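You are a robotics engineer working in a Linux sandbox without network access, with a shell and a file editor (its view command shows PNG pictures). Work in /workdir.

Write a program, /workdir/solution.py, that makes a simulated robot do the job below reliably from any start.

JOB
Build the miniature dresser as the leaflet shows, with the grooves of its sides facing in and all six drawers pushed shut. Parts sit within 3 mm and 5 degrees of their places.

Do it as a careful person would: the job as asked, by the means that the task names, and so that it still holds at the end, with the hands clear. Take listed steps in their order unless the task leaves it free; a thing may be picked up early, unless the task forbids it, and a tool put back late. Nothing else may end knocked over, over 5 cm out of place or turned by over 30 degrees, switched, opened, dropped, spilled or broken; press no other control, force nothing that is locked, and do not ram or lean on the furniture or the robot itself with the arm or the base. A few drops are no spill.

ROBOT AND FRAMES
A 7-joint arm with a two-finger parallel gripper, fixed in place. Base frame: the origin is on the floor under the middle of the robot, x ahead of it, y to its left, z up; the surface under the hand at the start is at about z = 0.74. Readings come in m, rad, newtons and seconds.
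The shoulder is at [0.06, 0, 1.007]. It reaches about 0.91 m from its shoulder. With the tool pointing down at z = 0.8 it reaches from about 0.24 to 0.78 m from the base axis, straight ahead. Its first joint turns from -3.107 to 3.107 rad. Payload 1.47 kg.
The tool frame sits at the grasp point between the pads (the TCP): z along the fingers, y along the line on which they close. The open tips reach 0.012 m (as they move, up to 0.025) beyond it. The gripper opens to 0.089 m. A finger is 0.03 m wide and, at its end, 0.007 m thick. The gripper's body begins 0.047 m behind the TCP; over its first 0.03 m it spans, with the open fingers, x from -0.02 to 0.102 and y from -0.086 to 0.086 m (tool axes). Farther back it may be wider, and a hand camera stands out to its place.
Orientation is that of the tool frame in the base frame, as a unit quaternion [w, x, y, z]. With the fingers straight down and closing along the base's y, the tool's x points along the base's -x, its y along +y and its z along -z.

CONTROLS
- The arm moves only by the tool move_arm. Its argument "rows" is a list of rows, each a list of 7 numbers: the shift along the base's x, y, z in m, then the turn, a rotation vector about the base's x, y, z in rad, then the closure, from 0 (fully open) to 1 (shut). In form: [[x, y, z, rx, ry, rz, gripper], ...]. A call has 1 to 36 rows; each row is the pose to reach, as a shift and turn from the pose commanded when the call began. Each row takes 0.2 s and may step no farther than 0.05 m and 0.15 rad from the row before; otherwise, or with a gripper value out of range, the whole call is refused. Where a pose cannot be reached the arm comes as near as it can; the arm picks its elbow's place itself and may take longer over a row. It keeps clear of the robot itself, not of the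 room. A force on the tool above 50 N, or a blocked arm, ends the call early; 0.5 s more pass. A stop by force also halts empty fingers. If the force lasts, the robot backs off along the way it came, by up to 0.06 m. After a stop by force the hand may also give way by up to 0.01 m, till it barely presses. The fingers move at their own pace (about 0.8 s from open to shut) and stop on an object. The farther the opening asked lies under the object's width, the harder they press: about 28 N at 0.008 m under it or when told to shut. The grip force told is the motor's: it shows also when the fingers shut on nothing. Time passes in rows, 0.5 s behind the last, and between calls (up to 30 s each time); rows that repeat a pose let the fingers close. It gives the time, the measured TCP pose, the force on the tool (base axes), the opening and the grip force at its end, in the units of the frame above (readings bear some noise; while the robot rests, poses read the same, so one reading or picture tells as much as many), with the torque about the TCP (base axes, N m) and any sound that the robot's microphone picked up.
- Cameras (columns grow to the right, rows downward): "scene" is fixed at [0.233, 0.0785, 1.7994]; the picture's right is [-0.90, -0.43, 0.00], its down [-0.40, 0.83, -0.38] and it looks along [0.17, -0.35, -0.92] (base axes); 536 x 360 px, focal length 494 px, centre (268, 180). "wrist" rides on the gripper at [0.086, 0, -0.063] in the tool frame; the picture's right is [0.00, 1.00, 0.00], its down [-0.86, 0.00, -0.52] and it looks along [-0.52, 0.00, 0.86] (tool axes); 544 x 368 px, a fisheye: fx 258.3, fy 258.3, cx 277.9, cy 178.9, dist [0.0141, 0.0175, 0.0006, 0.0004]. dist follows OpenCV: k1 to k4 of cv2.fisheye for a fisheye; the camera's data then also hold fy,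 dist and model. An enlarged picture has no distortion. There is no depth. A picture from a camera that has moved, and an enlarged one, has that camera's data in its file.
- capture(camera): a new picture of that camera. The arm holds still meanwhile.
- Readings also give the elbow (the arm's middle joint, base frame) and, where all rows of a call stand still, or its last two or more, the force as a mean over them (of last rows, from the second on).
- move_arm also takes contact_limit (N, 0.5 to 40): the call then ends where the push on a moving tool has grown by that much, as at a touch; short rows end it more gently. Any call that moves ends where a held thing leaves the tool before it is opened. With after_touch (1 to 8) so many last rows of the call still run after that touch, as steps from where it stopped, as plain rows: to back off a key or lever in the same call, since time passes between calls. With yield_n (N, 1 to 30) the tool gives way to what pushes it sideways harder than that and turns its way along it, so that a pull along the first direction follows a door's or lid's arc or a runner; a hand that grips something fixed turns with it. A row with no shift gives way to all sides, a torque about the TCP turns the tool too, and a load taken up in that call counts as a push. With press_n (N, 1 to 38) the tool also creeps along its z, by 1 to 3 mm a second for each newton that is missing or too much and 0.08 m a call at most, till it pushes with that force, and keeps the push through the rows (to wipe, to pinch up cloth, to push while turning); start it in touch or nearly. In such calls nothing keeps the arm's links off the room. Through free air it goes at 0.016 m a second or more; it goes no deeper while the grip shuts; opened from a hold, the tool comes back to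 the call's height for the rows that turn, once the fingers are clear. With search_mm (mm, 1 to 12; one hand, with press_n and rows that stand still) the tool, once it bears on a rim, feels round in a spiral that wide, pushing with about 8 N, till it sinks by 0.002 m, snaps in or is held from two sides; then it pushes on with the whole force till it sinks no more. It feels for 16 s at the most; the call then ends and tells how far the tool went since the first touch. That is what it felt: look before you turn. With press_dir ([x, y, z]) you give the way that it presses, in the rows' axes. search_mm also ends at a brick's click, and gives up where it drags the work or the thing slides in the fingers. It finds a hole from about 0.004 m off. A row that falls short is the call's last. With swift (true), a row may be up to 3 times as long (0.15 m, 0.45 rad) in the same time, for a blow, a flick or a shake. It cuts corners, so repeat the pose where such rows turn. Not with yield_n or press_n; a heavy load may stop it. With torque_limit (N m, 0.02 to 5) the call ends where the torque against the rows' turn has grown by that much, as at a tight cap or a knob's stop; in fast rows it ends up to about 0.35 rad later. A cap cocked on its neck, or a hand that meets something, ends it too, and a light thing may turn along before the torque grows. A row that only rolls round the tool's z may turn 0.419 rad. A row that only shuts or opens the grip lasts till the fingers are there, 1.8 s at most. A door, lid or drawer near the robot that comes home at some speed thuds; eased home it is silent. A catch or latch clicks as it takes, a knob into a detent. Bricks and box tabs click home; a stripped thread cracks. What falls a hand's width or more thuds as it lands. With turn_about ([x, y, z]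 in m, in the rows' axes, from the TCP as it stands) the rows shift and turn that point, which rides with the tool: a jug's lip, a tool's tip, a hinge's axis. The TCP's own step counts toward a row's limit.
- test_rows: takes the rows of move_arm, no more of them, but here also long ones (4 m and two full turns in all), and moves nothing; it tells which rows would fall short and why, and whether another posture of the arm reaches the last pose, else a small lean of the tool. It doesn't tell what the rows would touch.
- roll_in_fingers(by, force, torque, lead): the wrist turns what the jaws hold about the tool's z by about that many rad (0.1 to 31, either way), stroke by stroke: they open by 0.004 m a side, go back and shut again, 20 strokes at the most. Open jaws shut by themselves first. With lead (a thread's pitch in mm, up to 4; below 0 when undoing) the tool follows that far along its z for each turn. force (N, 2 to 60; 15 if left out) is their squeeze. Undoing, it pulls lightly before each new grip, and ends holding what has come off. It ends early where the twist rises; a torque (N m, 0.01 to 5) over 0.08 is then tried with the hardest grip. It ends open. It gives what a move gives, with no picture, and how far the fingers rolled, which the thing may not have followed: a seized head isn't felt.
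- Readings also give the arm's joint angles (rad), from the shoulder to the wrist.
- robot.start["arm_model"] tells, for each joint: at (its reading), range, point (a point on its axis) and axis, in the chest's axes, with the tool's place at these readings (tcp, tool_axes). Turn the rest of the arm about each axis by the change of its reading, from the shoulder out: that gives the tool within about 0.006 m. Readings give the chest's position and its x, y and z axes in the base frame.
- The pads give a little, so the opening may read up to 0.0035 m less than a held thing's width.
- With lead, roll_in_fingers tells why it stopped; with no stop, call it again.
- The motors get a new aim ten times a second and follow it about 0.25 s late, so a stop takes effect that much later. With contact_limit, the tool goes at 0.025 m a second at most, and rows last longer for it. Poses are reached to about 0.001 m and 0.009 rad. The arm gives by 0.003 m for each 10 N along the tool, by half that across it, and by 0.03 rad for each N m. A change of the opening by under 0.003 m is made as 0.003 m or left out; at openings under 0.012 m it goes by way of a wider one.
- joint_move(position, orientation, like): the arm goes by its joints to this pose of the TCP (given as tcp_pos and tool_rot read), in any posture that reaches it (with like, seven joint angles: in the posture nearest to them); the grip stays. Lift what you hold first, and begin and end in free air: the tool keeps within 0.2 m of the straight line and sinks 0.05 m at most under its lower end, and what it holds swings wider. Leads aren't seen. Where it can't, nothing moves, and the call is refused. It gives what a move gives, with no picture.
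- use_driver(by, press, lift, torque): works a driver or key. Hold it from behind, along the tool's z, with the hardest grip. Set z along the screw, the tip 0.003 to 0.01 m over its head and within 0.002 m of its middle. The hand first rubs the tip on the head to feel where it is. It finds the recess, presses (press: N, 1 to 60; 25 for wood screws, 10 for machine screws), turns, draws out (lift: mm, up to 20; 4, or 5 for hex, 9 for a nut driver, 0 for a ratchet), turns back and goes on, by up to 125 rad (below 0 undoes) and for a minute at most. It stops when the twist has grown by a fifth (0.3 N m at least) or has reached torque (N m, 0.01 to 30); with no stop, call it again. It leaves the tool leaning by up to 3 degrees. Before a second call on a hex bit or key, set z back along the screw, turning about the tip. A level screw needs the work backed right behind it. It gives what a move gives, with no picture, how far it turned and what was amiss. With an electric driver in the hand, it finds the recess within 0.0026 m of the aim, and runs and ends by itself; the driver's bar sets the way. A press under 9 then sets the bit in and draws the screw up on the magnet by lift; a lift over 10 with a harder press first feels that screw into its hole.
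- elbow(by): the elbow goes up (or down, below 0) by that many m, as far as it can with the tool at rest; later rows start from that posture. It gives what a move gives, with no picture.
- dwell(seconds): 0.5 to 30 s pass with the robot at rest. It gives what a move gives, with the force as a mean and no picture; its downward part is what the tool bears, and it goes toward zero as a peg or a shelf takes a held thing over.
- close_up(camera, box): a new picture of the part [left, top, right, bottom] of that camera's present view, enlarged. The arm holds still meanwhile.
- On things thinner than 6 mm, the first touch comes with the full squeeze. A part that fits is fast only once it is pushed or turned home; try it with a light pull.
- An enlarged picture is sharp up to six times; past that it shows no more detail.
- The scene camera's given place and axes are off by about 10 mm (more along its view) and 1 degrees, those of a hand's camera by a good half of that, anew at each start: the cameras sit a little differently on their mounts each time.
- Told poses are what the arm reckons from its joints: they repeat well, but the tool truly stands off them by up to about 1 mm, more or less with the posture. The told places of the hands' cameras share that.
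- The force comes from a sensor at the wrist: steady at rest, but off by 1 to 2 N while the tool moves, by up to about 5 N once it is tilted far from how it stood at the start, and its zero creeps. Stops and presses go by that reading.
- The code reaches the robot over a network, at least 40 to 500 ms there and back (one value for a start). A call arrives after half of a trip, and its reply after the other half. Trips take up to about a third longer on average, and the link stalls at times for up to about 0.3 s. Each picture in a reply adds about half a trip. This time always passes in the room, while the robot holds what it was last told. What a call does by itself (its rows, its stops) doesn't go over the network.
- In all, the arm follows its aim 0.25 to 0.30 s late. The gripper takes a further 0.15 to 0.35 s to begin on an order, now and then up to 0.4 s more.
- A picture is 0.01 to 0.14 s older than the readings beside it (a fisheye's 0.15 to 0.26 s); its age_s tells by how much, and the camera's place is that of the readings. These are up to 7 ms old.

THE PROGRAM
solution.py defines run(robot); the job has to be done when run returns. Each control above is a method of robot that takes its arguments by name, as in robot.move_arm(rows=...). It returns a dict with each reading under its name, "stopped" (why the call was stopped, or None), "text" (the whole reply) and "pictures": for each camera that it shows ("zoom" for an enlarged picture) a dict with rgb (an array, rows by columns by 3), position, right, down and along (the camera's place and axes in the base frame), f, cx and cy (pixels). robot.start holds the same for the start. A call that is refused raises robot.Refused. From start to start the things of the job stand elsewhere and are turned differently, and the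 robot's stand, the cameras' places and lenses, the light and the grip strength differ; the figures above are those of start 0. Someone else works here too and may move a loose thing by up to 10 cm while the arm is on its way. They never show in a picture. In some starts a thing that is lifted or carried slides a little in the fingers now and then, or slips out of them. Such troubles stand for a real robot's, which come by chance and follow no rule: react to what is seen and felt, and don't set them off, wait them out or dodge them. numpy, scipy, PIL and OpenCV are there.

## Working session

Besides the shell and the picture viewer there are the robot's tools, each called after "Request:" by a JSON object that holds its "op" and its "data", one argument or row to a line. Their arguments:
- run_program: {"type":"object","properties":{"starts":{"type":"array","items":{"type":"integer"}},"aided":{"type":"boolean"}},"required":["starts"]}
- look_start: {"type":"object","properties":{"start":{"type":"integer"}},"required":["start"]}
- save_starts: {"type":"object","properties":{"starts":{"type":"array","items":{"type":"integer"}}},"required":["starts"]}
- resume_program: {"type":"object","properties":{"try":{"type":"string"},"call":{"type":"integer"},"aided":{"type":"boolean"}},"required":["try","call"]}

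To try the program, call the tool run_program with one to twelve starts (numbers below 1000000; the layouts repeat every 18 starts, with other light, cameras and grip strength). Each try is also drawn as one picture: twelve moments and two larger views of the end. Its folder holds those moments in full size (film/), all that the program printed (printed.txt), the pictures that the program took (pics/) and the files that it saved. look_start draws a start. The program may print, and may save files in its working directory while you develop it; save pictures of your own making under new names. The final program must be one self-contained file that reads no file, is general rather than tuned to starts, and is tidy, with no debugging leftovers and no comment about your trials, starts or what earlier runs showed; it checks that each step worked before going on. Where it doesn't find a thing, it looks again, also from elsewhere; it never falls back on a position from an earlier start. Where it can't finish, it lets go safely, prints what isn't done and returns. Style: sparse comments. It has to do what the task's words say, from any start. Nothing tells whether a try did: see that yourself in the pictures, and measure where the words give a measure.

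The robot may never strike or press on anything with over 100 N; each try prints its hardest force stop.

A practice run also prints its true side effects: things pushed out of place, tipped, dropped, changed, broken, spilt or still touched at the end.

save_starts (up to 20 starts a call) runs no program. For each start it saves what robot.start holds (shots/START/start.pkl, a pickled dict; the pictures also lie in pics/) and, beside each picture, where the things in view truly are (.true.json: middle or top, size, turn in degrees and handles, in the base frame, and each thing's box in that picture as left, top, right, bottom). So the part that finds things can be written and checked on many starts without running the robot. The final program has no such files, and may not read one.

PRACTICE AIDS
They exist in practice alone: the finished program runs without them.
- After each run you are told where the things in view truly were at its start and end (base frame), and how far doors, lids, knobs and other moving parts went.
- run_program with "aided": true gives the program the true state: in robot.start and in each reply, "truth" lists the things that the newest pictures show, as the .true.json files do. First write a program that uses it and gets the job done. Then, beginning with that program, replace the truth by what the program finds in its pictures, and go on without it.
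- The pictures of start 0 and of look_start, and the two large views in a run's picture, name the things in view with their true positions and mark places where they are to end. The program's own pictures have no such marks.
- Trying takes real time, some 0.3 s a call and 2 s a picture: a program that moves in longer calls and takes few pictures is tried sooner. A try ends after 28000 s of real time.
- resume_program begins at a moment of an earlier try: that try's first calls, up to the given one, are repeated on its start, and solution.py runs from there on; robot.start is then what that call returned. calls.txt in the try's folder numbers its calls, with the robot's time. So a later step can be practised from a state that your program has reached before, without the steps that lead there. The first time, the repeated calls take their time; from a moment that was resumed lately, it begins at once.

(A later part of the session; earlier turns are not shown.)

```bash
cd /workdir; ls -la . src dev tmp | head -100; wc -l src/*
```

```text
.:
total 64
drwxr-xr-x  9 agent agent  4096 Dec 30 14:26 .
drwxr-xr-x 22 root  root   4096 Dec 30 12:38 ..
drwxr-xr-x  2 agent agent  4096 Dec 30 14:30 dev
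drwxr-xr-x  2 agent agent  4096 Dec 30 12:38 pics
drwxr-xr-x  8 agent agent  4096 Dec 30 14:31 runs
drwxr-xr-x 20 agent agent  4096 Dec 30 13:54 shots
-rw-r--r--  1 agent agent 25573 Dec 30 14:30 solution.py
drwxr-xr-x  2 agent agent  4096 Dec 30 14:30 src
drwxr-xr-x  3 agent agent  4096 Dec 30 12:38 start0
drwxr-xr-x  3 agent agent  4096 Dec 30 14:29 tmp

dev:
total 44
drwxr-xr-x 2 agent agent 4096 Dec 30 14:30 .
drwxr-xr-x 9 agent agent 4096 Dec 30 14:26 ..
-rw-r--r-- 1 agent agent 1703 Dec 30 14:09 exp1.py
-rw-r--r-- 1 agent agent 1854 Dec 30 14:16 exp2.py
-rw-r--r-- 1 agent agent 2725 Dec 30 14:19 exp3.py
-rw-r--r-- 1 agent agent  468 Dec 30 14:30 exp4.py
-rw-r--r-- 1 agent agent 4812 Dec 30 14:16 explib.py
-rw-r--r-- 1 agent agent 4531 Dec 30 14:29 shapes_fit.py

src:
total 40
drwxr-xr-x 2 agent agent 4096 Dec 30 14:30 .
drwxr-xr-x 9 agent agent 4096 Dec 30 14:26 ..
-rw-r--r-- 1 agent agent 5995 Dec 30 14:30 10_geom.py
-rw-r--r-- 1 agent agent 3395 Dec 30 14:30 20_parts.py
-rw-r--r-- 1 agent agent 8890 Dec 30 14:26 30_vision.py
-rw-r--r-- 1 agent agent 6825 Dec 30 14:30 40_arm.py

tmp:
total 11928
drwxr-xr-x 3 agent agent    4096 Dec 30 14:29 .
drwxr-xr-x 9 agent agent    4096 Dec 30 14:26 ..
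-rw-r--r-- 1 agent agent     176 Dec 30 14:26 D0.npy
-rw-r--r-- 1 agent agent     176 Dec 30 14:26 D1.npy
-rw-r--r-- 1 agent agent    1384 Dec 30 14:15 cal0.py
-rw-r--r-- 1 agent agent    1346 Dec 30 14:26 fit1.py
-rw-r--r-- 1 agent agent    2195 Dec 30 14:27 fit2.py
drwxr-xr-x 2 agent agent    4096 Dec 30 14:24 g
-rw-r--r-- 1 agent agent     917 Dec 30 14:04 lay.py
-rw-r--r-- 1 agent agent    2477 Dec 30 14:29 leaf.py
-rw-r--r-- 1 agent agent 1678294 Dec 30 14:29 m.png
-rw-r--r-- 1 agent agent 2492770 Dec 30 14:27 m2.png
-rw-r--r-- 1 agent agent 2251446 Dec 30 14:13 m3.png
-rw-r--r-- 1 agent agent     569 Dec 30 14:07 mont.py
-rw-r--r-- 1 agent agent 2766910 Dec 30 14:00 scenes0.png
-rw-r--r-- 1 agent agent 2972893 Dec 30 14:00 scenes1.png
  152 src/10_geom.py
   71 src/20_parts.py
  166 src/30_vision.py
  143 src/40_arm.py
  532 total
```

```bash
cd /workdir; cat src/10_geom.py src/20_parts.py
```

```text
"""Builds the miniature dresser: finds each part in pictures, fits it by sight and touch, and checks it."""
import itertools

import cv2
import numpy as np
from scipy.spatial import ConvexHull
from scipy.spatial.transform import Rotation

MM = 0.001
DEG = np.pi / 180
inv = np.linalg.inv
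norm = np.linalg.norm


# ---------------------------------------------------------------- frames

def frame(rot=None, pos=(0, 0, 0)):
    m = np.eye(4)
    if rot is not None:
        m[:3, :3] = rot
    m[:3, 3] = pos
    return m


def shift(x=0.0, y=0.0, z=0.0):
    """A translation given in mm."""
    return frame(pos=(x * MM, y * MM, z * MM))


def turn(axis, degrees):
    return frame(Rotation.from_euler(axis, degrees, degrees=True).as_matrix())


def twist(d):
    return frame(cv2.Rodrigues(np.array(d[3:6], float))[0], d[:3])


def rotvec(m):
    return Rotation.from_matrix(m[:3, :3]).as_rotvec()


def apply(m, points):
    return points @ m[:3, :3].T + m[:3, 3]


def gap(a, b):
    """Distance (mm) and angle (degrees) between two poses."""
    d = inv(a) @ b
    return norm(d[:3, 3]) / MM, norm(rotvec(d)) / DEG


def spread(*values):
    """Three lengths in mm and three angles in degrees, as a vector in m and rad."""
    return np.array(values, float) * np.repeat([MM, DEG], 3)


# ---------------------------------------------------------------- solids

class Solid:
    """A convex solid through rectangular sections (place along the axis, then the two other ranges; mm)."""

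    def __init__(self, axis, *sections):
        rings = np.array([[np.insert([u[i], v[j]], axis, at) for i, j in ((0, 0), (1, 0), (1, 1), (0, 1))]
                          for at, u, v in sections], float) * MM
        self.points = rings.reshape(-1, 3)
        self.edges = np.array([(r[i - 1], r[i]) for r in rings for i in range(4)]
                              + [(a[i], b[i]) for a, b in zip(rings, rings[1:]) for i in range(4)])
        self.planes = np.unique(ConvexHull(self.points).equations.round(7), axis=0)

    def depth(self, points):
        """Negative inside; outside it is a lower bound of the distance."""
        return (points @ self.planes[:, :3].T + self.planes[:, 3]).max(axis=-1)

    def span(self, eye, points, grow):
        """Where each ray from the eye (0) to its point (1) enters and leaves the solid."""
        room = grow - self.planes[:, :3] @ eye - self.planes[:, 3]
        rate = (points - eye) @ self.planes[:, :3].T
        t = room / np.where(np.abs(rate) < 1e-12, 1e-12, rate)
        return np.where(rate <= -1e-12, t, 0).max(axis=1), np.where(rate > -1e-12, t, 1).min(axis=1).clip(None, 1)


def pm(width, middle=0.0):
    return middle - width / 2, middle + width / 2


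def box(x, y, z):
    return Solid(2, (z[0], x, y), (z[1], x, y))


class Body:
    """Convex solids less holes."""

    def __init__(self, solids, holes=()):
        self.solids, self.holes = list(solids), list(holes)
        self.corners = np.vstack([s.points for s in self.solids])
        self.low, self.high = self.corners.min(axis=0), self.corners.max(axis=0)
        self.middle = (self.low + self.high) / 2
        self.radius = norm(self.corners - self.middle, axis=1).max()

    def distance(self, points):
        """A lower bound of the points' least distance from the solids, in mm."""
        near = points[((points > self.low - 0.03) & (points < self.high + 0.03)).all(axis=1)]
        return min(30.0, *(s.depth(near).min() / MM for s in self.solids)) if len(near) else 30.0

    def contains(self, points):
        inside = np.any([s.depth(points) < 1e-7 for s in self.solids], axis=0)
        for hole in self.holes:
            inside &= hole.depth(points) > 0
        return inside

    def hides(self, eye, points):
        """Which points this body hides from the eye (all in its own frame)."""
        hidden = np.zeros(len(points), bool)
        cuts = [h.span(eye, points, 0.05 * MM) for h in self.holes]
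        for solid in self.solids:
            a, b = solid.span(eye, points, -0.05 * MM)
            inside = b - a
            for c, d in cuts:
                inside = inside - (np.minimum(b, d) - np.maximum(a, c)).clip(0)
            hidden |= inside > 1e-4
        return hidden


class Shape(Body):
    """A body with short edge pieces for matching against pictures, and surface points for clearance."""

    def __init__(self, solids, holes=()):
        super().__init__(solids, holes)
        segments = np.vstack([s.edges for s in self.solids + self.holes])
        lengths = norm(segments[:, 1] - segments[:, 0], axis=1)
        counts = np.ceil(lengths / MM - 1e-6).astype(int)
        edge = np.repeat(np.arange(len(counts)), counts)
        rank = np.concatenate([np.arange(n) for n in counts])
        share = (rank + 0.5) / counts[edge]
        along = (segments[edge, 1] - segments[edge, 0]) / lengths[edge, None]
        points = segments[edge, 0] + along * (share * lengths[edge])[:, None]
        u = np.cross(along, [0.36, 0.48, 0.8])
        u /= norm(u, axis=1)[:, None]
        angles = np.arange(32) * np.pi / 16 + 0.05
        around = u[:, None] * np.cos(angles)[:, None] + np.cross(along, u)[:, None] * np.sin(angles)[:, None]
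        wood = self.contains(points[:, None] + 0.08 * MM * around)
        bend = np.abs(wood.mean(axis=1) - 0.5) * 360
        keep = (bend > 15) & (bend < 170)
        keep &= np.isin(np.arange(len(keep)), np.unique(points.round(6), axis=0, return_index=True)[1])
        self.points, self.along, self.around, self.wood = points[keep], along[keep], around[keep], wood[keep]
        self.rank, self.bend = (rank - counts[edge] // 2)[keep], bend[keep]
        self.edge, self.share = edge[keep], share[keep]
        grid = np.stack(np.meshgrid(*(np.linspace(a, b, 2 + int((b - a) / (6 * MM)))
                                      for a, b in zip(self.low, self.high))), axis=-1).reshape(-1, 3)
        self.skin = np.vstack([self.corners, self.points[self.rank % 4 == 0], grid[self.contains(grid)]])


# ---------------------------------------------------------------- the kit and the hand (mm)
# The dresser's frame lies in the middle of the base's top: x to the right, y to the back, z up.

BOARD, TABLE = -20.0, -29.0
HEIGHT, GROOVES, GROOVE = 90.2, (29.5, 61.2), 5.1
DOWN = frame([[0, -1, 0], [-1, 0, 0], [0, 0, -1]])
CAMERA = frame([[0, -0.856, -0.517], [1, 0, 0], [0, -0.517, 0.856]], (0.086, 0, -0.063))


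def panel(thick, faces):
    return Shape([box(pm(thick), pm(48), (0, HEIGHT)),
                  Solid(2, (-12.8, pm(thick - 4), pm(28)), (-9.8, pm(thick), pm(32)), (0, pm(thick), pm(32))),
                  Solid(2, (HEIGHT, pm(thick), pm(20)), (HEIGHT + 7, pm(thick), pm(20)),
                        (HEIGHT + 10, pm(thick - 4), pm(16)))],
                 [box(pm(3, s * (thick - 3) / 2), pm(48), pm(GROOVE, z)) for s in faces for z in GROOVES])


def rail():
    xs = np.linspace(-62, 62, 13)
    tops = 16.4 + 4.6 * np.cos(xs * np.pi / 62)
    return Shape([Solid(0, (a, pm(5), (0, h)), (b, pm(5), (0, k))) for a, b, h, k in zip(xs, xs[1:], tops, tops[1:])]
                 + [Solid(2, (-8, pm(11.4, x), pm(2.4)), (-6, pm(14, x), pm(5)), (0, pm(14, x), pm(5)))
                    for x in (-31, 31)])


MORTISES = ((-61, 8.5), (0, 10.5), (61, 8.5))
BASE = Shape([box(pm(148), pm(66), (BOARD, 0))],
             [box(pm(w, x), pm(32.5, -3), (-14, 0)) for x, w in MORTISES] + [box(pm(130.6), pm(4.5, 23.6), (-12, 0))])
SIDE, DIVIDER, RAIL = panel(8, [1]), panel(10, [-1, 1]), rail()
BACK = Shape([Solid(2, (0, pm(128.3), pm(2.3)), (1.6, pm(130), pm(4)), (100.4, pm(130), pm(4)),
                    (102, pm(130), pm(2.3)))])
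TOP = Shape([box(pm(144), pm(58), (0, 9))],
            [box(pm(w, x), pm(20.5, -2), (0, 9)) for x, w in MORTISES]
            + [box(pm(14.5, x), pm(5.5, 19), (0, 9)) for x in (-31, 31)])
SHELF = Shape([Solid(1, (-24, pm(55), pm(2.1)), (-22.2, pm(57.4), pm(4.5)), (22.2, pm(57.4), pm(4.5)),
                     (24, pm(55), pm(2.1)))])
DRAWER = Shape([Solid(1, (-24, pm(51), (0, 26)), (21.75, pm(51), (0, 26)), (24, pm(48), (1.5, 24.5)))],
               [box(pm(45), (-19.1, 19.4), (3, 26))])
KNOB = Shape([box(pm(8), (-32, -24), pm(8, 13))])
LEAFLET = Solid(2, (TABLE, pm(640), (110, 320)), (275, pm(640), (275, 320)))


def tip(opening):
    """How far the fingertips reach beyond the TCP at this opening."""
    return np.sqrt(55 ** 2 - (opening / 2 - 9) ** 2) - 30


class Hand(Body):
    """Fingers, gripper, camera and wrist at one opening, in the tool's frame."""

    made = {}

    def __init__(self, opening):
        end, solids = tip(opening), []
        for s in (-1, 1):
            def out(a, b):
                return sorted((s * (opening / 2 + a), s * (opening / 2 + b)))
            solids += [box(pm(30), out(0, 7), (end - 20, end)), box(pm(30), out(0, 13), (end - 42, end - 20)),
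                       box(pm(36), out(2, 19), (-50, end - 39)), box(pm(24), out(2, 34), (-62, end - 52))]
        super().__init__(solids + [box(pm(40), pm(max(110, opening + 84)), (-77, -47)),
                                   box((20, 102), pm(44), (-90, -47)), box(pm(84), pm(120), (-150, -77)),
                                   box(pm(130), pm(130), (-320, -150))])

    @classmethod
    def at(cls, opening):
        key = round(opening)
        if key not in cls.made:
            cls.made[key] = cls(key)
        return cls.made[key]
```

```bash
cd /workdir; cat src/30_vision.py src/40_arm.py
```

```text
# ---------------------------------------------------------------- pictures

class View:
    """A picture with its camera's pose in the base frame and, for the wrist camera, the tool's."""

    def __init__(self, picture, tool=None, opening=0.0):
        self.rgb, self.tool, self.opening = picture["rgb"], tool, opening
        self.f, self.centre = picture["f"], np.array([picture["cx"], picture["cy"]]) - 0.5
        self.fisheye = np.array(picture["dist"]) if picture.get("model") == "fisheye" else None
        rot = Rotation.from_matrix(np.c_[picture["right"], picture["down"], picture["along"]]).as_matrix()
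        self.told = self.pose = frame(rot, picture["position"])
        self.size = np.array(self.rgb.shape[1::-1])
        self.smooth = cv2.GaussianBlur(self.rgb.astype(np.float32), (0, 0), 0.7)

    def mounted(self, error):
        """The camera's pose once the error of its mount (tool frame) is allowed for."""
        return self.tool @ error @ inv(self.tool) @ self.told

    def pixels(self, points):
        """Pixels of points given in the camera's frame."""
        if self.fisheye is None:
            return points[:, :2] / points[:, 2:].clip(1e-3) * self.f + self.centre
        r = norm(points[:, :2], axis=1).clip(1e-9)
        t = np.arctan2(r, points[:, 2])
        t = t * (1 + sum(k * t ** (2 * i + 2) for i, k in enumerate(self.fisheye)))
        return points[:, :2] * (t / r)[:, None] * self.f + self.centre

    def project(self, points):
        return self.pixels(apply(inv(self.pose), np.atleast_2d(points)))

    def within(self, pixels, margin=3):
        ok = ((pixels > margin) & (pixels < self.size - 1 - margin)).all(axis=-1)
        if self.fisheye is not None:
            ok &= norm(pixels - self.centre, axis=-1) < 1.05 * self.f
        return ok

    def sample(self, pixels):
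        flat = pixels.reshape(pixels.shape[0], -1, 2).astype(np.float32)
        colours = cv2.remap(self.smooth, flat, None, cv2.INTER_LINEAR, borderMode=cv2.BORDER_REPLICATE)
        return colours.reshape(*pixels.shape[:-1], 3)


class Trace:
    """The visible edge pieces of a shape in one view, with the picture's edges found across each."""

    def __init__(self, view, shape, seen_from, covers, reach):
        self.view, self.reach = view, reach
        eye = inv(seen_from)[:3, 3]
        pixels = view.pixels(apply(seen_from, shape.points))
        step = view.pixels(apply(seen_from, shape.points + MM * shape.along)) - pixels
        scale = norm(step, axis=1)
        stride = np.round(7 / scale.clip(0.3)).clip(1).astype(int)
        index = np.flatnonzero((shape.rank % stride == 0) & (scale > 0.25) & view.within(pixels))
        index = index[~shape.hides(eye, shape.points[index])]
        for other, seen in covers:
            back = inv(seen)
            index = index[~other.hides(back[:3, 3], apply(back @ seen_from, shape.points[index]))]
        self.index, self.points, self.pixels = index, shape.points[index], pixels[index]
        tangent = step[index] / scale[index, None]
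        self.normal = tangent[:, ::-1] * [-1, 1]
        beyond = np.einsum("nkd,nd->nk", shape.around[index], self.points - eye).argmax(axis=1)
        outline = ~shape.wood[index, beyond]
        self.weight = np.where(outline, 1.0, np.where(shape.bend[index] > 50, 0.6, 0.3))
        self.weight *= np.where(shape.wood[index].mean(axis=1) > 0.5, 0.4, 1.0)
        self.strength = self.place = np.zeros((0, 2 * reach + 1))
        if len(index):
            self.scan(tangent, np.minimum(3.0, 0.5 * (scale * stride)[index]))

    def scan(self, tangent, half):
        offsets = np.arange(-self.reach - 2, self.reach + 3)
        grid = (self.pixels[:, None, None] + offsets[:, None, None] * self.normal[:, None, None]
                + np.linspace(-1, 1, 5)[:, None] * (tangent * half[:, None])[:, None, None])
        colour = self.view.sample(grid).mean(axis=2)
        slope = norm(colour[:, 2:] - colour[:, :-2], axis=2)
        level = (colour[:, 2:] + colour[:, :-2]).mean(axis=2) / 2
        left, mid, right = slope[:, :-2], slope[:, 1:-1], slope[:, 2:]
        contrast = (mid - 1.5).clip(0) / (level[:, 1:-1] + 25)
        peak = (mid > left) & (mid >= right) & self.view.within(grid[:, 2:-2, 2], 1)
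        self.strength = peak * contrast ** 2 / (contrast ** 2 + 0.09 ** 2)
        self.place = offsets[2:-2] + peak * 0.5 * (right - left) / (2 * mid - left - right).clip(1e-6)

    def offsets(self, seen_from):
        return ((self.view.pixels(apply(seen_from, self.points)) - self.pixels) * self.normal).sum(axis=1)


class Fit:
    """Fits parameters to pictures. Each sight is (view, shape, parameters -> pose in the camera, covers)."""

    def __init__(self, sights, sigma, start=None, search=True):
        self.sights, self.sigma = sights, np.asarray(sigma, float)
        self.d = np.zeros(len(self.sigma)) if start is None else np.array(start, float)
        self.support, self.count, self.error = 0.0, 0, self.sigma
        if search and self.trace(None):
            self.search()
            if self.trace(6):
                self.search(0.25)
        for widths in ((2.5, 1.8, 1.3), (1.3, 1.0, 0.8, 0.8)):
            if self.trace(7):
                for width in widths:
                    self.refine(width)

    def trace(self, reach):
        """Looks across the edges as they now lie, and takes their motion as linear in the parameters."""
        traces, rates = [], []
        nudges = 0.01 * np.diag(self.sigma)
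        if reach is None:
            if not self.trace(1):
                return False
            reach = int(np.clip(3 * np.percentile(norm(self.rate, axis=1), 90), 6, 90))
        for view, shape, seen_from, covers in self.sights:
            t = Trace(view, shape, seen_from(self.d), covers, reach)
            traces.append(t)
            rates.append(np.transpose([t.offsets(seen_from(self.d + n)) for n in nudges]) * 100)
        self.traces, self.reach, self.rate, self.at = traces, reach, np.vstack(rates), self.d / self.sigma
        self.strength, self.place = np.vstack([t.strength for t in traces]), np.vstack([t.place for t in traces])
        self.weight = np.concatenate([t.weight for t in traces])
        self.count = len(self.weight)
        return self.count >= 8

    def table(self, width):
        """For each edge piece and offset, how well a picture edge bears it out."""
        best = self.strength.copy()
        for k in range(1, int(2.5 * width) + 1):
            fade = np.exp(-0.5 * (k / width) ** 2)
            best[:, k:] = np.maximum(best[:, k:], fade * self.strength[:, :-k])
            best[:, :-k] = np.maximum(best[:, :-k], fade * self.strength[:, k:])
        return np.pad(best * self.weight[:, None], ((0, 0), (1, 1))).astype(np.float32)

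    def search(self, size=1.0):
        """Random search that narrows down on several of its best guesses at once."""
        rng = np.random.default_rng(0)
        rows = np.arange(0, self.count, 1 + self.count // 350)
        rate, n = self.rate[rows], len(self.at)
        gain, axes = np.linalg.eigh(rate.T @ rate / len(rows))
        pixels = np.sqrt(gain.clip(1e-9))
        width = max(1.0, min(self.reach / 8, size * pixels.max() / 2.5))
        steps = np.minimum(1.3 * size, self.reach / 2 / pixels)
        seeds, each = self.at[None], 6000
        while True:
            guesses = seeds[:, None] + (rng.normal(size=(len(seeds), each, n)) * steps) @ axes.T
            guesses = np.vstack([seeds, guesses.reshape(-1, n)])
            cells = np.rint((guesses - self.at) @ rate.T).astype(int).clip(-self.reach - 1, self.reach + 1)
            score = self.table(width)[rows, cells + self.reach + 1].sum(axis=1) / self.weight[rows].sum()
            order = np.argsort(0.004 * (guesses ** 2).sum(axis=1) - score)[:300]
            seeds = guesses[order[:1]]
            for g in guesses[order]:
                if len(seeds) < 10 and norm((seeds - g) @ axes * pixels, axis=1).min() > 1.5 * width:
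                    seeds = np.vstack([seeds, g])
            if width < 0.8:
                break
            steps, each, width = np.minimum(0.7 * size, 0.8 * width / pixels), 350, 0.75 * width
        self.d = seeds[0] * self.sigma

    def refine(self, width):
        x = self.d / self.sigma
        miss = self.place - (self.rate @ (x - self.at))[:, None]
        vote = self.strength * np.exp(-0.5 * (miss / width) ** 2)
        best = np.arange(self.count), vote.argmax(axis=1)
        self.miss, self.vote = miss[best], vote[best]
        w = self.vote * self.weight / 2.0 ** 2
        information = self.rate.T @ (self.rate * w[:, None]) + np.eye(len(x))
        self.d = (x + np.linalg.solve(information, self.rate.T @ (w * self.miss) - x)) * self.sigma
        self.error = np.sqrt(np.diag(inv(information))) * self.sigma
        self.support = float(self.vote @ self.weight / self.weight.sum())


# ---------------------------------------------------------------- the arm

class Trouble(Exception):
    """A step didn't work out; the caller looks again and retries."""


class Chain:
    """The arm's kinematics, for choosing postures."""

    def __init__(self, start):
        model = start["arm_model"]
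        chest = frame(np.transpose(start["chest axes"]), start["chest position"])
        self.at, (self.low, self.high) = np.array(model["at"]), np.transpose(model["range"])
        self.points, self.axes = apply(chest, np.array(model["point"])), np.array(model["axis"]) @ chest[:3, :3].T
        self.axes /= norm(self.axes, axis=1)[:, None]
        self.tool = chest @ frame(Rotation.from_matrix(np.transpose(model["tool_axes"])).as_matrix(), model["tcp"])
        self.shoulder = self.points[0]

    def forward(self, joints):
        m, points, axes = np.eye(4), [], []
        for point, axis, angle in zip(self.points, self.axes, joints - self.at):
            points.append(apply(m, point))
            axes.append(m[:3, :3] @ axis)
            rot = cv2.Rodrigues(axis * angle)[0]
            m = m @ frame(rot, point - rot @ point)
        return m @ self.tool, np.array(points), np.array(axes)

    def solve(self, goal, seed, margin=0.1):
        """Joints for the pose, with the elbow as upright as the limits allow; None if out of reach."""
        low, high = self.low + margin, self.high - margin
        low[3] = 0.62
        q, lean = np.clip(seed, low, high), 0.004 * np.array([0, 0, 1, 0, 0.5, 0, 0])
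        for _ in range(40):
            pose, points, axes = self.forward(q)
            miss = np.r_[goal[:3, 3] - pose[:3, 3], 0.3 * cv2.Rodrigues(goal[:3, :3] @ pose[:3, :3].T)[0][:, 0]]
            rates = np.vstack([np.cross(axes, pose[:3, 3] - points).T, 0.3 * axes.T, np.diag(lean)])
            wanted, free = np.r_[miss, -lean * q], np.ones(7, bool)
            for _ in range(3):
                j = rates * free
                d = np.linalg.solve(j.T @ j + 1e-4 * np.eye(7), j.T @ wanted)
                stuck = free & ((q <= low) & (d < 0) | (q >= high) & (d > 0))
                if not stuck.any():
                    break
                free &= ~stuck
            q = np.clip(q + d * min(1.0, 0.5 / max(np.abs(d).max(), 1e-9)), low, high)
            if np.abs(d).max() < 3e-3:
                break
        return q if norm(miss) < 2 * MM and abs(q[2]) < 1.3 else None

    def postures(self, goal):
        wrist = goal[:3, 3] - 0.25 * goal[:3, 2] - self.shoulder
        if norm(wrist) > 0.75:
            return []
        seed = np.array([np.arctan2(wrist[1], wrist[0]), 0, 0, 1.6, 0, 1.5, 0])
        x = self.forward(seed)[0][:3, :3].T @ goal[:3, 0]
        roll = np.arctan2(x[1], x[0])
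        rolls = [roll] if abs(roll) < 2.4 else [roll, roll - np.sign(roll) * 2 * np.pi]
        found = [self.solve(goal, np.r_[seed[:6], r]) for r in rolls]
        return sorted((q for q in found if q is not None), key=lambda q: abs(q[2]) + 0.5 * abs(q[6]))


def between(a, b, share):
    rot = cv2.Rodrigues(rotvec(b @ inv(a)) * share)[0]
    return frame(rot @ a[:3, :3], a[:3, 3] + (b[:3, 3] - a[:3, 3]) * share)


class Arm:
    def __init__(self, robot):
        self.robot, self.chain = robot, Chain(robot.start)
        self.closure, self.mount = 0.0, np.eye(4)
        self.read(robot.start)
        self.aim = self.pose

    def read(self, reply):
        w, x, y, z = reply["tool_rot"]
        self.pose = frame(Rotation.from_quat([x, y, z, w]).as_matrix(), reply["tcp_pos"])
        self.opening = reply["gripper_width"] / MM
        self.joints, self.force = np.array(reply["joint angles"]), np.array(reply["wrist_force"])
        self.stopped = reply["stopped"]

    def move(self, *legs, touch=None, rest=0):
        """Straight moves; a leg is (pose, mm for each row). True if the last pose was reached."""
        path, last = [], self.aim
        for goal, pace in legs:
            length, angle = gap(last, goal)
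            count = max(1, int(np.ceil(max(length / pace, angle / min(8.0, max(1.0, 0.4 * pace))))))
            path += [between(last, goal, (k + 1) / count) for k in range(count)]
            last = goal
        path += [last] * rest
        options = {"contact_limit": float(touch)} if touch else {}
        for first in range(0, len(path), 36):
            part = path[first:first + 36]
            if gap(self.aim, part[-1])[1] > 170:
                raise Trouble("a turn is too wide for one move")
            rows = [[*(p[:3, 3] - self.aim[:3, 3]), *rotvec(p @ inv(self.aim)), self.closure] for p in part]
            self.read(self.robot.move_arm(rows=np.array(rows).tolist(), **options))
            self.aim = part[-1]
            length, angle = gap(self.aim, self.pose)
            if self.stopped or length > 4 or angle > 2.5:
                self.aim = self.pose
                return False
        return True

    def go(self, goal, pace=30, **options):
        if not self.move((goal, pace), **options):
            raise Trouble(f"the arm didn't get there ({self.stopped or 'out of reach'})")

    def grip(self, opening):
        self.closure = float(np.clip(1 - opening / 88.9, 0, 1))
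        self.move((self.aim, 1))

    def swing(self, goal, joints):
        x, y, z, w = Rotation.from_matrix(goal[:3, :3]).as_quat()
        try:
            self.read(self.robot.joint_move(position=goal[:3, 3].tolist(), orientation=np.array([w, x, y, z]).tolist(),
                                            like=joints.tolist()))
        except self.robot.Refused as reason:
            raise Trouble(f"the arm can't swing there ({reason})") from None
        self.aim = goal
        if self.stopped or gap(goal, self.pose)[0] > 5:
            self.aim = self.pose
            raise Trouble(f"the arm's swing ended early ({self.stopped})")

    def view(self, picture):
        view = View(picture, self.pose, self.opening)
        view.pose = view.mounted(self.mount)
        return view

    def look(self):
        return self.view(self.robot.capture(camera="wrist")["pictures"]["wrist"])

    def look_at(self, points, margin=6):
        """An enlarged wrist picture of these points, with a margin in mm."""
        lens = View(self.robot.start["pictures"]["wrist"])
        seen = apply(inv(self.pose @ self.mount @ CAMERA), points)
        pixels = lens.pixels(seen).clip([4, 4], lens.size - [5, 14])
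        middle = (pixels.min(axis=0) + pixels.max(axis=0)) / 2
        half = np.ptp(pixels, axis=0).max() / 2 + lens.f * margin * MM / norm(seen, axis=1).min()
        half = np.minimum(np.clip(half, 46, 170), np.minimum(middle, lens.size - middle))
        area = np.rint(np.r_[middle - half, middle + half]).astype(int).tolist()
        return self.view(self.robot.close_up(camera="wrist", box=area)["pictures"]["zoom"])
```

View /workdir/start0/pics/000_scene.png

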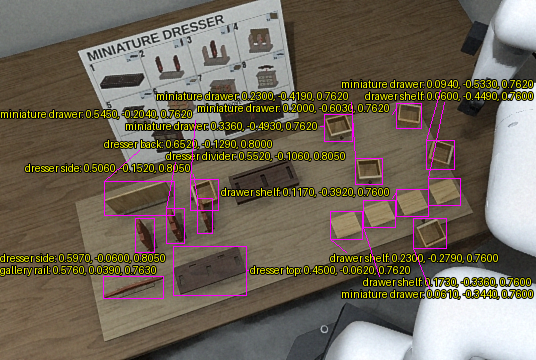

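View /workdir/start0/pics/000_wrist.png

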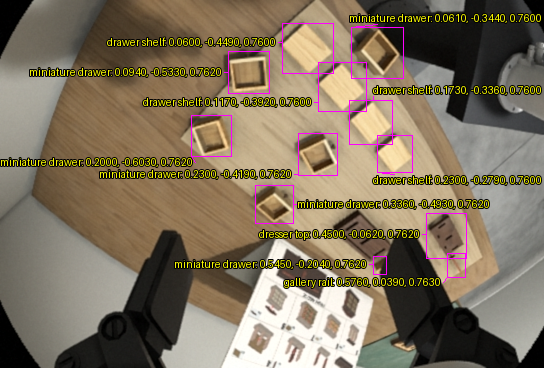

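```bash
cd /workdir; cat dev/exp4.py; cat tmp/lay.py; cat dev/shapes_fit.py | head -60; ls runs; ls runs/006_start14/pics | head -50; cat tmp/mont.py
```

```text
import time,pickle
np.set_printoptions(precision=2,suppress=True,linewidth=170)
def run(robot):
    for b in ([200,280,340,366],[200,250,340,366],[10,10,530,360],[150,20,400,300],[250,100,300,300],[-20,100,100,220],[200,300,300,400],[260,170,290,200]):
        try:
            r=robot.close_up(camera='wrist',box=b); p=r['pictures']['zoom']; print(b,r['text'],p['rgb'].shape,p['f'],p['cx'],p['cy'],p['along'],p['right'])
        except robot.Refused as e: print(b,e)
import json, numpy as np
for i in range(18):
    th={}
    for c in ('scene','wrist'):
        for t in json.load(open(f'shots/{i}/pics/000_{c}.true.json'))['things']:
            th[(t['name'],tuple(t['centre']))]=t
    th=list(th.values())
    ref=[t for t in th if t['name']=='dresser top'] or [t for t in th if t['name']=='gallery rail']
    r=ref[0]; a=np.radians(r['yaw']); R=np.array([[np.cos(a),np.sin(a)],[-np.sin(a),np.cos(a)]])
    print('start',i,'ref',r['name'],r['centre'],r['yaw'],'shoulder in kit', np.round(R@(np.array([.06,0])-r['centre'][:2]),3))
    for t in sorted(th,key=lambda t:t['name']):
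        p=R@(np.array(t['centre'][:2])-r['centre'][:2])
        if i<2 or 'mini' in t['name'] or 'side' in t['name']:
            print('   ',t['name'],np.round(p,3),t['centre'][2],(t['yaw']-r['yaw']+180)%360-180,t['tilt'],t['size'] if i<1 else '', 'r=%.2f'%np.hypot(t['centre'][0]-.06,t['centre'][1]))
import sys,pickle
exec(open('/workdir/src/10_geom.py').read()); exec(open('/workdir/src/30_vision.py').read())
np.set_printoptions(precision=2,suppress=True,linewidth=170)
def base(p):
    W,D,H,sx,sy,sw,dw,sl,gy,gw,gl=p
    return [box(pm(W),pm(D),(-H,0))],[box(pm(w,x),pm(sl,sy),(-11,0)) for x,w in((-sx,sw),(0,dw),(sx,sw))]+[box(pm(gl),pm(gw,gy),(-9,0))]
base0=[146.5,65,19,60.5,-3,8.6,10.6,31,24.5,4.6,130.6]
def top(p):
    W,D,H,sx,sy,sw,dw,sl,rx,ry,rl,rw=p
    return [box(pm(W),pm(D),(0,H))],[box(pm(w,x),pm(sl,sy),(0,H)) for x,w in((-sx,sw),(0,dw),(sx,sw))]+[box(pm(rl,x),pm(rw,ry),(2,H)) for x in(-rx,rx)]
top0=[144,58,9,60.5,-2,8.8,10.8,21,30,19.5,14.6,5.6]
def side(p,both=False):
    t,D,H,lo,bw,hi,tw,c,ch,g1,g2,gh,gd=p
    s=[box(pm(t),pm(D),(0,H)),Solid(2,(-lo,pm(t-2*c),pm(bw-2*c)),(-lo+ch,pm(t),pm(bw)),(0,pm(t),pm(bw))),
       Solid(2,(H,pm(t),pm(tw)),(H+hi-ch,pm(t),pm(tw)),(H+hi,pm(t-2*c),pm(tw-2*c)))]
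    xs=[(t/2-gd,t/2)]+([(-t/2,-t/2+gd)] if both else [])
    return s,[box(x,pm(D),pm(gh,g)) for x in xs for g in(g1,g2)]
side0=[8,48,92,11,30,10,20,1.6,3,30,62,5,3]
def back(p):
    W,t,H,c,ch=p
    return [Solid(2,(0,pm(W-2*c),pm(t-2*c)),(ch,pm(W),pm(t)),(H-ch,pm(W),pm(t)),(H,pm(W-2*c),pm(t-2*c)))],[]
back0=[130,4,102,.8,2]
def shelf(p):
    W,D,t,cx,cz,ch=p
    return [Solid(1,(-D/2,pm(W-2*cx),pm(t-2*cz)),(-D/2+ch,pm(W),pm(t)),(D/2-ch,pm(W),pm(t)),(D/2,pm(W-2*cx),pm(t-2*cz)))],[]
shelf0=[57,48,4,1.1,.9,1.8]
def drawer(p):
    W,D,H,cx,cz,ch,wall,fw,rw,kz,kr,kl=p
    return [Solid(1,(-D/2,pm(W),(0,H)),(D/2-ch,pm(W),(0,H)),(D/2,pm(W-2*cx),(cz,H-cz)))],[box(pm(W-2*wall),(-D/2+fw,D/2-rw),(3,H))]
drawer0=[51,48,26,1.5,1.5,2.2,3,5,4.3,13,4,8]
def rail(p):
    W,t,lo,rx,rl,*hs=p
    xs=np.linspace(0,W/2,len(hs)); xs=np.r_[-xs[:0:-1],xs]; hs=np.r_[hs[:0:-1],hs]
    return [Solid(0,(a,pm(t),(0,h)),(b,pm(t),(0,k))) for a,b,h,k in zip(xs,xs[1:],hs,hs[1:])]+[box(pm(rl,x),pm(t),(-lo,0)) for x in(-rx,rx)],[]
rail0=[124,5,9,31,14,21,20.4,18.7,16.4,14,12.2,11.6]
def segs(sh): return np.vstack([s.edges for s in sh[0]+sh[1]])
def load(run):
    L=pickle.load(open(f'/workdir/runs/{run}/log.pkl','rb'))
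    for l in L: l['v']=View(l['pic'],l['tool'],l['w'])
    return L
def draw(tr,seen=None,sc=1):
    im=cv2.resize(np.ascontiguousarray(tr.view.rgb[...,::-1]),None,fx=sc,fy=sc,interpolation=cv2.INTER_CUBIC)
    px=tr.pixels if seen is None else tr.view.pixels(apply(seen,tr.points))
    for p in px: cv2.circle(im,tuple(np.int32(((p+.5)*sc-.5)*16)),12,(0,255,0),-1,cv2.LINE_AA,4)
    return im
def mont(ims,cols,out,sc=1):
    h=max(i.shape[0] for i in ims); w=max(i.shape[1] for i in ims); rows=-(-len(ims)//cols)
    m=np.zeros((rows*h,cols*w,3),np.uint8)
    for k,im in enumerate(ims): m[k//cols*h:k//cols*h+im.shape[0],k%cols*w:k%cols*w+im.shape[1]]=im
    cv2.imwrite(out,cv2.resize(m,None,fx=sc,fy=sc,interpolation=cv2.INTER_AREA))
def shapefit(build,p0,items,psig,iters=6,covers=None,fix=()):
    """items: list of [view, seen_from]; each has own pose; returns params"""
    from scipy.optimize import least_squares
    p=np.array(p0,float); p0=np.array(p0,float)
    for it in range(iters):
        sh=Shape(*build(p)); obs=[]
        for k,item in enumerate(items):
            v,S=item[:2]; cov=item[2] if len(item)>2 else []
            tr=Trace(v,sh,S,cov,8); wd=[4,3,2,1.5,1,1,1,1][it]
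            vote=tr.strength*np.exp(-.5*(tr.place/wd)**2); b=np.arange(len(vote)),vote.argmax(1)
002_start1
003_start0
004_start13
005_start13
006_start14
007_start13
000_scene.json
000_scene.png
000_wrist.json
000_wrist.png
006_zoom.json
006_zoom.png
012_zoom.json
012_zoom.png
019_zoom.json
019_zoom.png
025_zoom.json
025_zoom.png
032_zoom.json
032_zoom.png
038_zoom.json
038_zoom.png
045_zoom.json
045_zoom.png
051_zoom.json
051_zoom.png
057_zoom.json
057_zoom.png
063_zoom.json
063_zoom.png
070_zoom.json
070_zoom.png
076_zoom.json
076_zoom.png
083_zoom.json
083_zoom.png
089_zoom.json
089_zoom.png
090_zoom.json
090_zoom.png
097_zoom.json
097_zoom.png
103_zoom.json
103_zoom.png
104_zoom.json
104_zoom.png
105_zoom.json
105_zoom.png
106_zoom.json
106_zoom.png
112_zoom.json
112_zoom.png
113_zoom.json
113_zoom.png
114_zoom.json
114_zoom.png
import sys, cv2, numpy as np
out=sys.argv[1]; cols=int(sys.argv[2]); sc=float(sys.argv[3]); fs=sys.argv[4:]
ims=[]
for f in fs:
    im=cv2.imread(f); im=cv2.resize(im,None,fx=sc,fy=sc,interpolation=cv2.INTER_CUBIC if sc>1 else cv2.INTER_AREA)
    cv2.putText(im,f.split('/')[-1],(5,16),0,0.5,(0,255,255),1); ims.append(im)
h=max(i.shape[0] for i in ims); w=max(i.shape[1] for i in ims)
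rows=(len(ims)+cols-1)//cols
m=np.zeros((rows*h,cols*w,3),np.uint8)
for k,im in enumerate(ims): m[k//cols*h:k//cols*h+im.shape[0],k%cols*w:k%cols*w+im.shape[1]]=im
cv2.imwrite(out,m)
```

```bash
cd /workdir; ls runs/006_start14/pics/*.png | wc -l; python3 tmp/mont.py tmp/m.png 6 0.55 $(ls runs/006_start14/pics/*zoom.png | head -30); python3 tmp/lay.py | head -60
```

```text
40
start 0 ref dresser top [0.45, -0.062, 0.762] -135.0 shoulder in kit [ 0.232 -0.32 ]
    drawer shelf [ 0.309 -0.002] 0.76 0.0 0 [0.057, 0.048, 0.004] r=0.33
    drawer shelf [ 0.39  -0.002] 0.76 0.0 0 [0.057, 0.048, 0.004] r=0.35
    drawer shelf [ 0.469 -0.002] 0.76 0.0 0 [0.057, 0.048, 0.004] r=0.40
    drawer shelf [ 0.549 -0.002] 0.76 0.0 0 [0.057, 0.048, 0.004] r=0.45
    dresser back [-0.095  0.19 ] 0.8 0.0 3 [0.13, 0.004, 0.102] r=0.61
    dresser divider [-0.041  0.103] 0.805 0.0 0 [0.01, 0.048, 0.113] r=0.50
    dresser side [0.024 0.103] 0.805 0.0 0 [0.008, 0.048, 0.113] r=0.47
    dresser side [-0.105  0.103] 0.805 -180.0 0 [0.008, 0.048, 0.113] r=0.54
    dresser top [0. 0.] 0.762 0.0 0 [0.144, 0.058, 0.009] r=0.39
    gallery rail [-0.161  0.018] 0.763 0.0 0 [0.124, 0.005, 0.029] r=0.52
    miniature drawer [0.385 0.224] 0.762 -4.0 0 [0.051, 0.056, 0.026] r=0.57
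    miniature drawer [ 0.474 -0.076] 0.76 -175.0 16 [0.051, 0.056, 0.026] r=0.34
    miniature drawer [0.559 0.206] 0.762 150.0 0 [0.051, 0.056, 0.026] r=0.62
    miniature drawer [0.033 0.168] 0.762 -89.0 0 [0.051, 0.056, 0.026] r=0.53
    miniature drawer [0.408 0.097] 0.762 -15.0 0 [0.051, 0.056, 0.026] r=0.45
    miniature drawer [0.585 0.081] 0.762 50.0 0 [0.051, 0.056, 0.026] r=0.53
start 1 ref dresser top [0.132, 0.521, 0.762] -45.0 shoulder in kit [ 0.317 -0.419]
    drawer shelf [ 0.31  -0.001] 0.76 0.0 0  r=0.42
    drawer shelf [ 0.39  -0.001] 0.76 0.0 0  r=0.42
    drawer shelf [ 0.47  -0.002] 0.76 0.0 0  r=0.44
    drawer shelf [ 0.55  -0.001] 0.76 0.0 0  r=0.48
    dresser back [-0.095  0.191] 0.8 0.0 3  r=0.74
    dresser divider [-0.04   0.103] 0.805 0.0 0  r=0.63
    dresser side [0.025 0.103] 0.805 0.0 0  r=0.60
    dresser side [-0.105  0.103] 0.805 -180.0 0  r=0.67
    dresser top [0. 0.] 0.762 0.0 0  r=0.53
    gallery rail [-0.16   0.018] 0.763 0.0 0  r=0.65
    miniature drawer [0.6   0.097] 0.761 149.0 15  r=0.59
    miniature drawer [0.424 0.212] 0.762 -21.0 0  r=0.64
    miniature drawer [0.577 0.192] 0.762 -135.0 0  r=0.66
    miniature drawer [0.343 0.09 ] 0.762 47.0 0  r=0.51
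    miniature drawer [ 0.233 -0.03 ] 0.762 155.0 0  r=0.40
    miniature drawer [0.499 0.081] 0.762 -92.0 0  r=0.53
start 2 ref dresser top [0.312, 0.375, 0.762] -90.0 shoulder in kit [ 0.375 -0.252]
    dresser side [0.025 0.103] 0.805 0.0 0  r=0.50
    dresser side [-0.105  0.103] 0.805 -180.0 0  r=0.60
    miniature drawer [0.31  0.206] 0.762 -61.0 0  r=0.46
    miniature drawer [ 0.237 -0.05 ] 0.762 -93.0 0  r=0.24
    miniature drawer [0.538 0.264] 0.76 -76.0 13  r=0.54
    miniature drawer [0.38  0.101] 0.762 -74.0 0  r=0.35
    miniature drawer [0.604 0.12 ] 0.76 -74.0 14  r=0.44
    miniature drawer [0.507 0.087] 0.762 -159.0 0  r=0.36
start 3 ref dresser top [0.026, 0.556, 0.762] -45.0 shoulder in kit [ 0.417 -0.369]
    dresser side [0.025 0.104] 0.805 0.0 0  r=0.61
    dresser side [-0.105  0.104] 0.805 -180.0 0  r=0.70
    miniature drawer [0.305 0.192] 0.762 73.0 0  r=0.57
    miniature drawer [ 0.196 -0.032] 0.762 -111.0 0  r=0.40
    miniature drawer [0.426 0.187] 0.762 65.0 0  r=0.56
    miniature drawer [ 0.346 -0.078] 0.76 78.0 14  r=0.30
    miniature drawer [0.425 0.1  ] 0.762 0.0 0  r=0.47
    miniature drawer [0.593 0.143] 0.762 25.0 0  r=0.54
start 4 ref dresser top [0.312, 0.275, 0.762] -90.0 shoulder in kit [ 0.275 -0.252]
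    dresser side [0.025 0.103] 0.805 0.0 0  r=0.43
    dresser side [-0.105  0.103] 0.805 -180.0 0  r=0.52
    miniature drawer [0.344 0.101] 0.762 -4.0 0  r=0.36
    miniature drawer [0.432 0.239] 0.762 167.0 0  r=0.52
    miniature drawer [0.557 0.239] 0.762 5.0 0  r=0.57
    miniature drawer [ 0.194 -0.033] 0.762 -71.0 0  r=0.23
    miniature drawer [ 0.313 -0.081] 0.759 55.0 12  r=0.18Exception ignored on flushing sys.stdout:
BrokenPipeError: [Errno 32] Broken pipe
```

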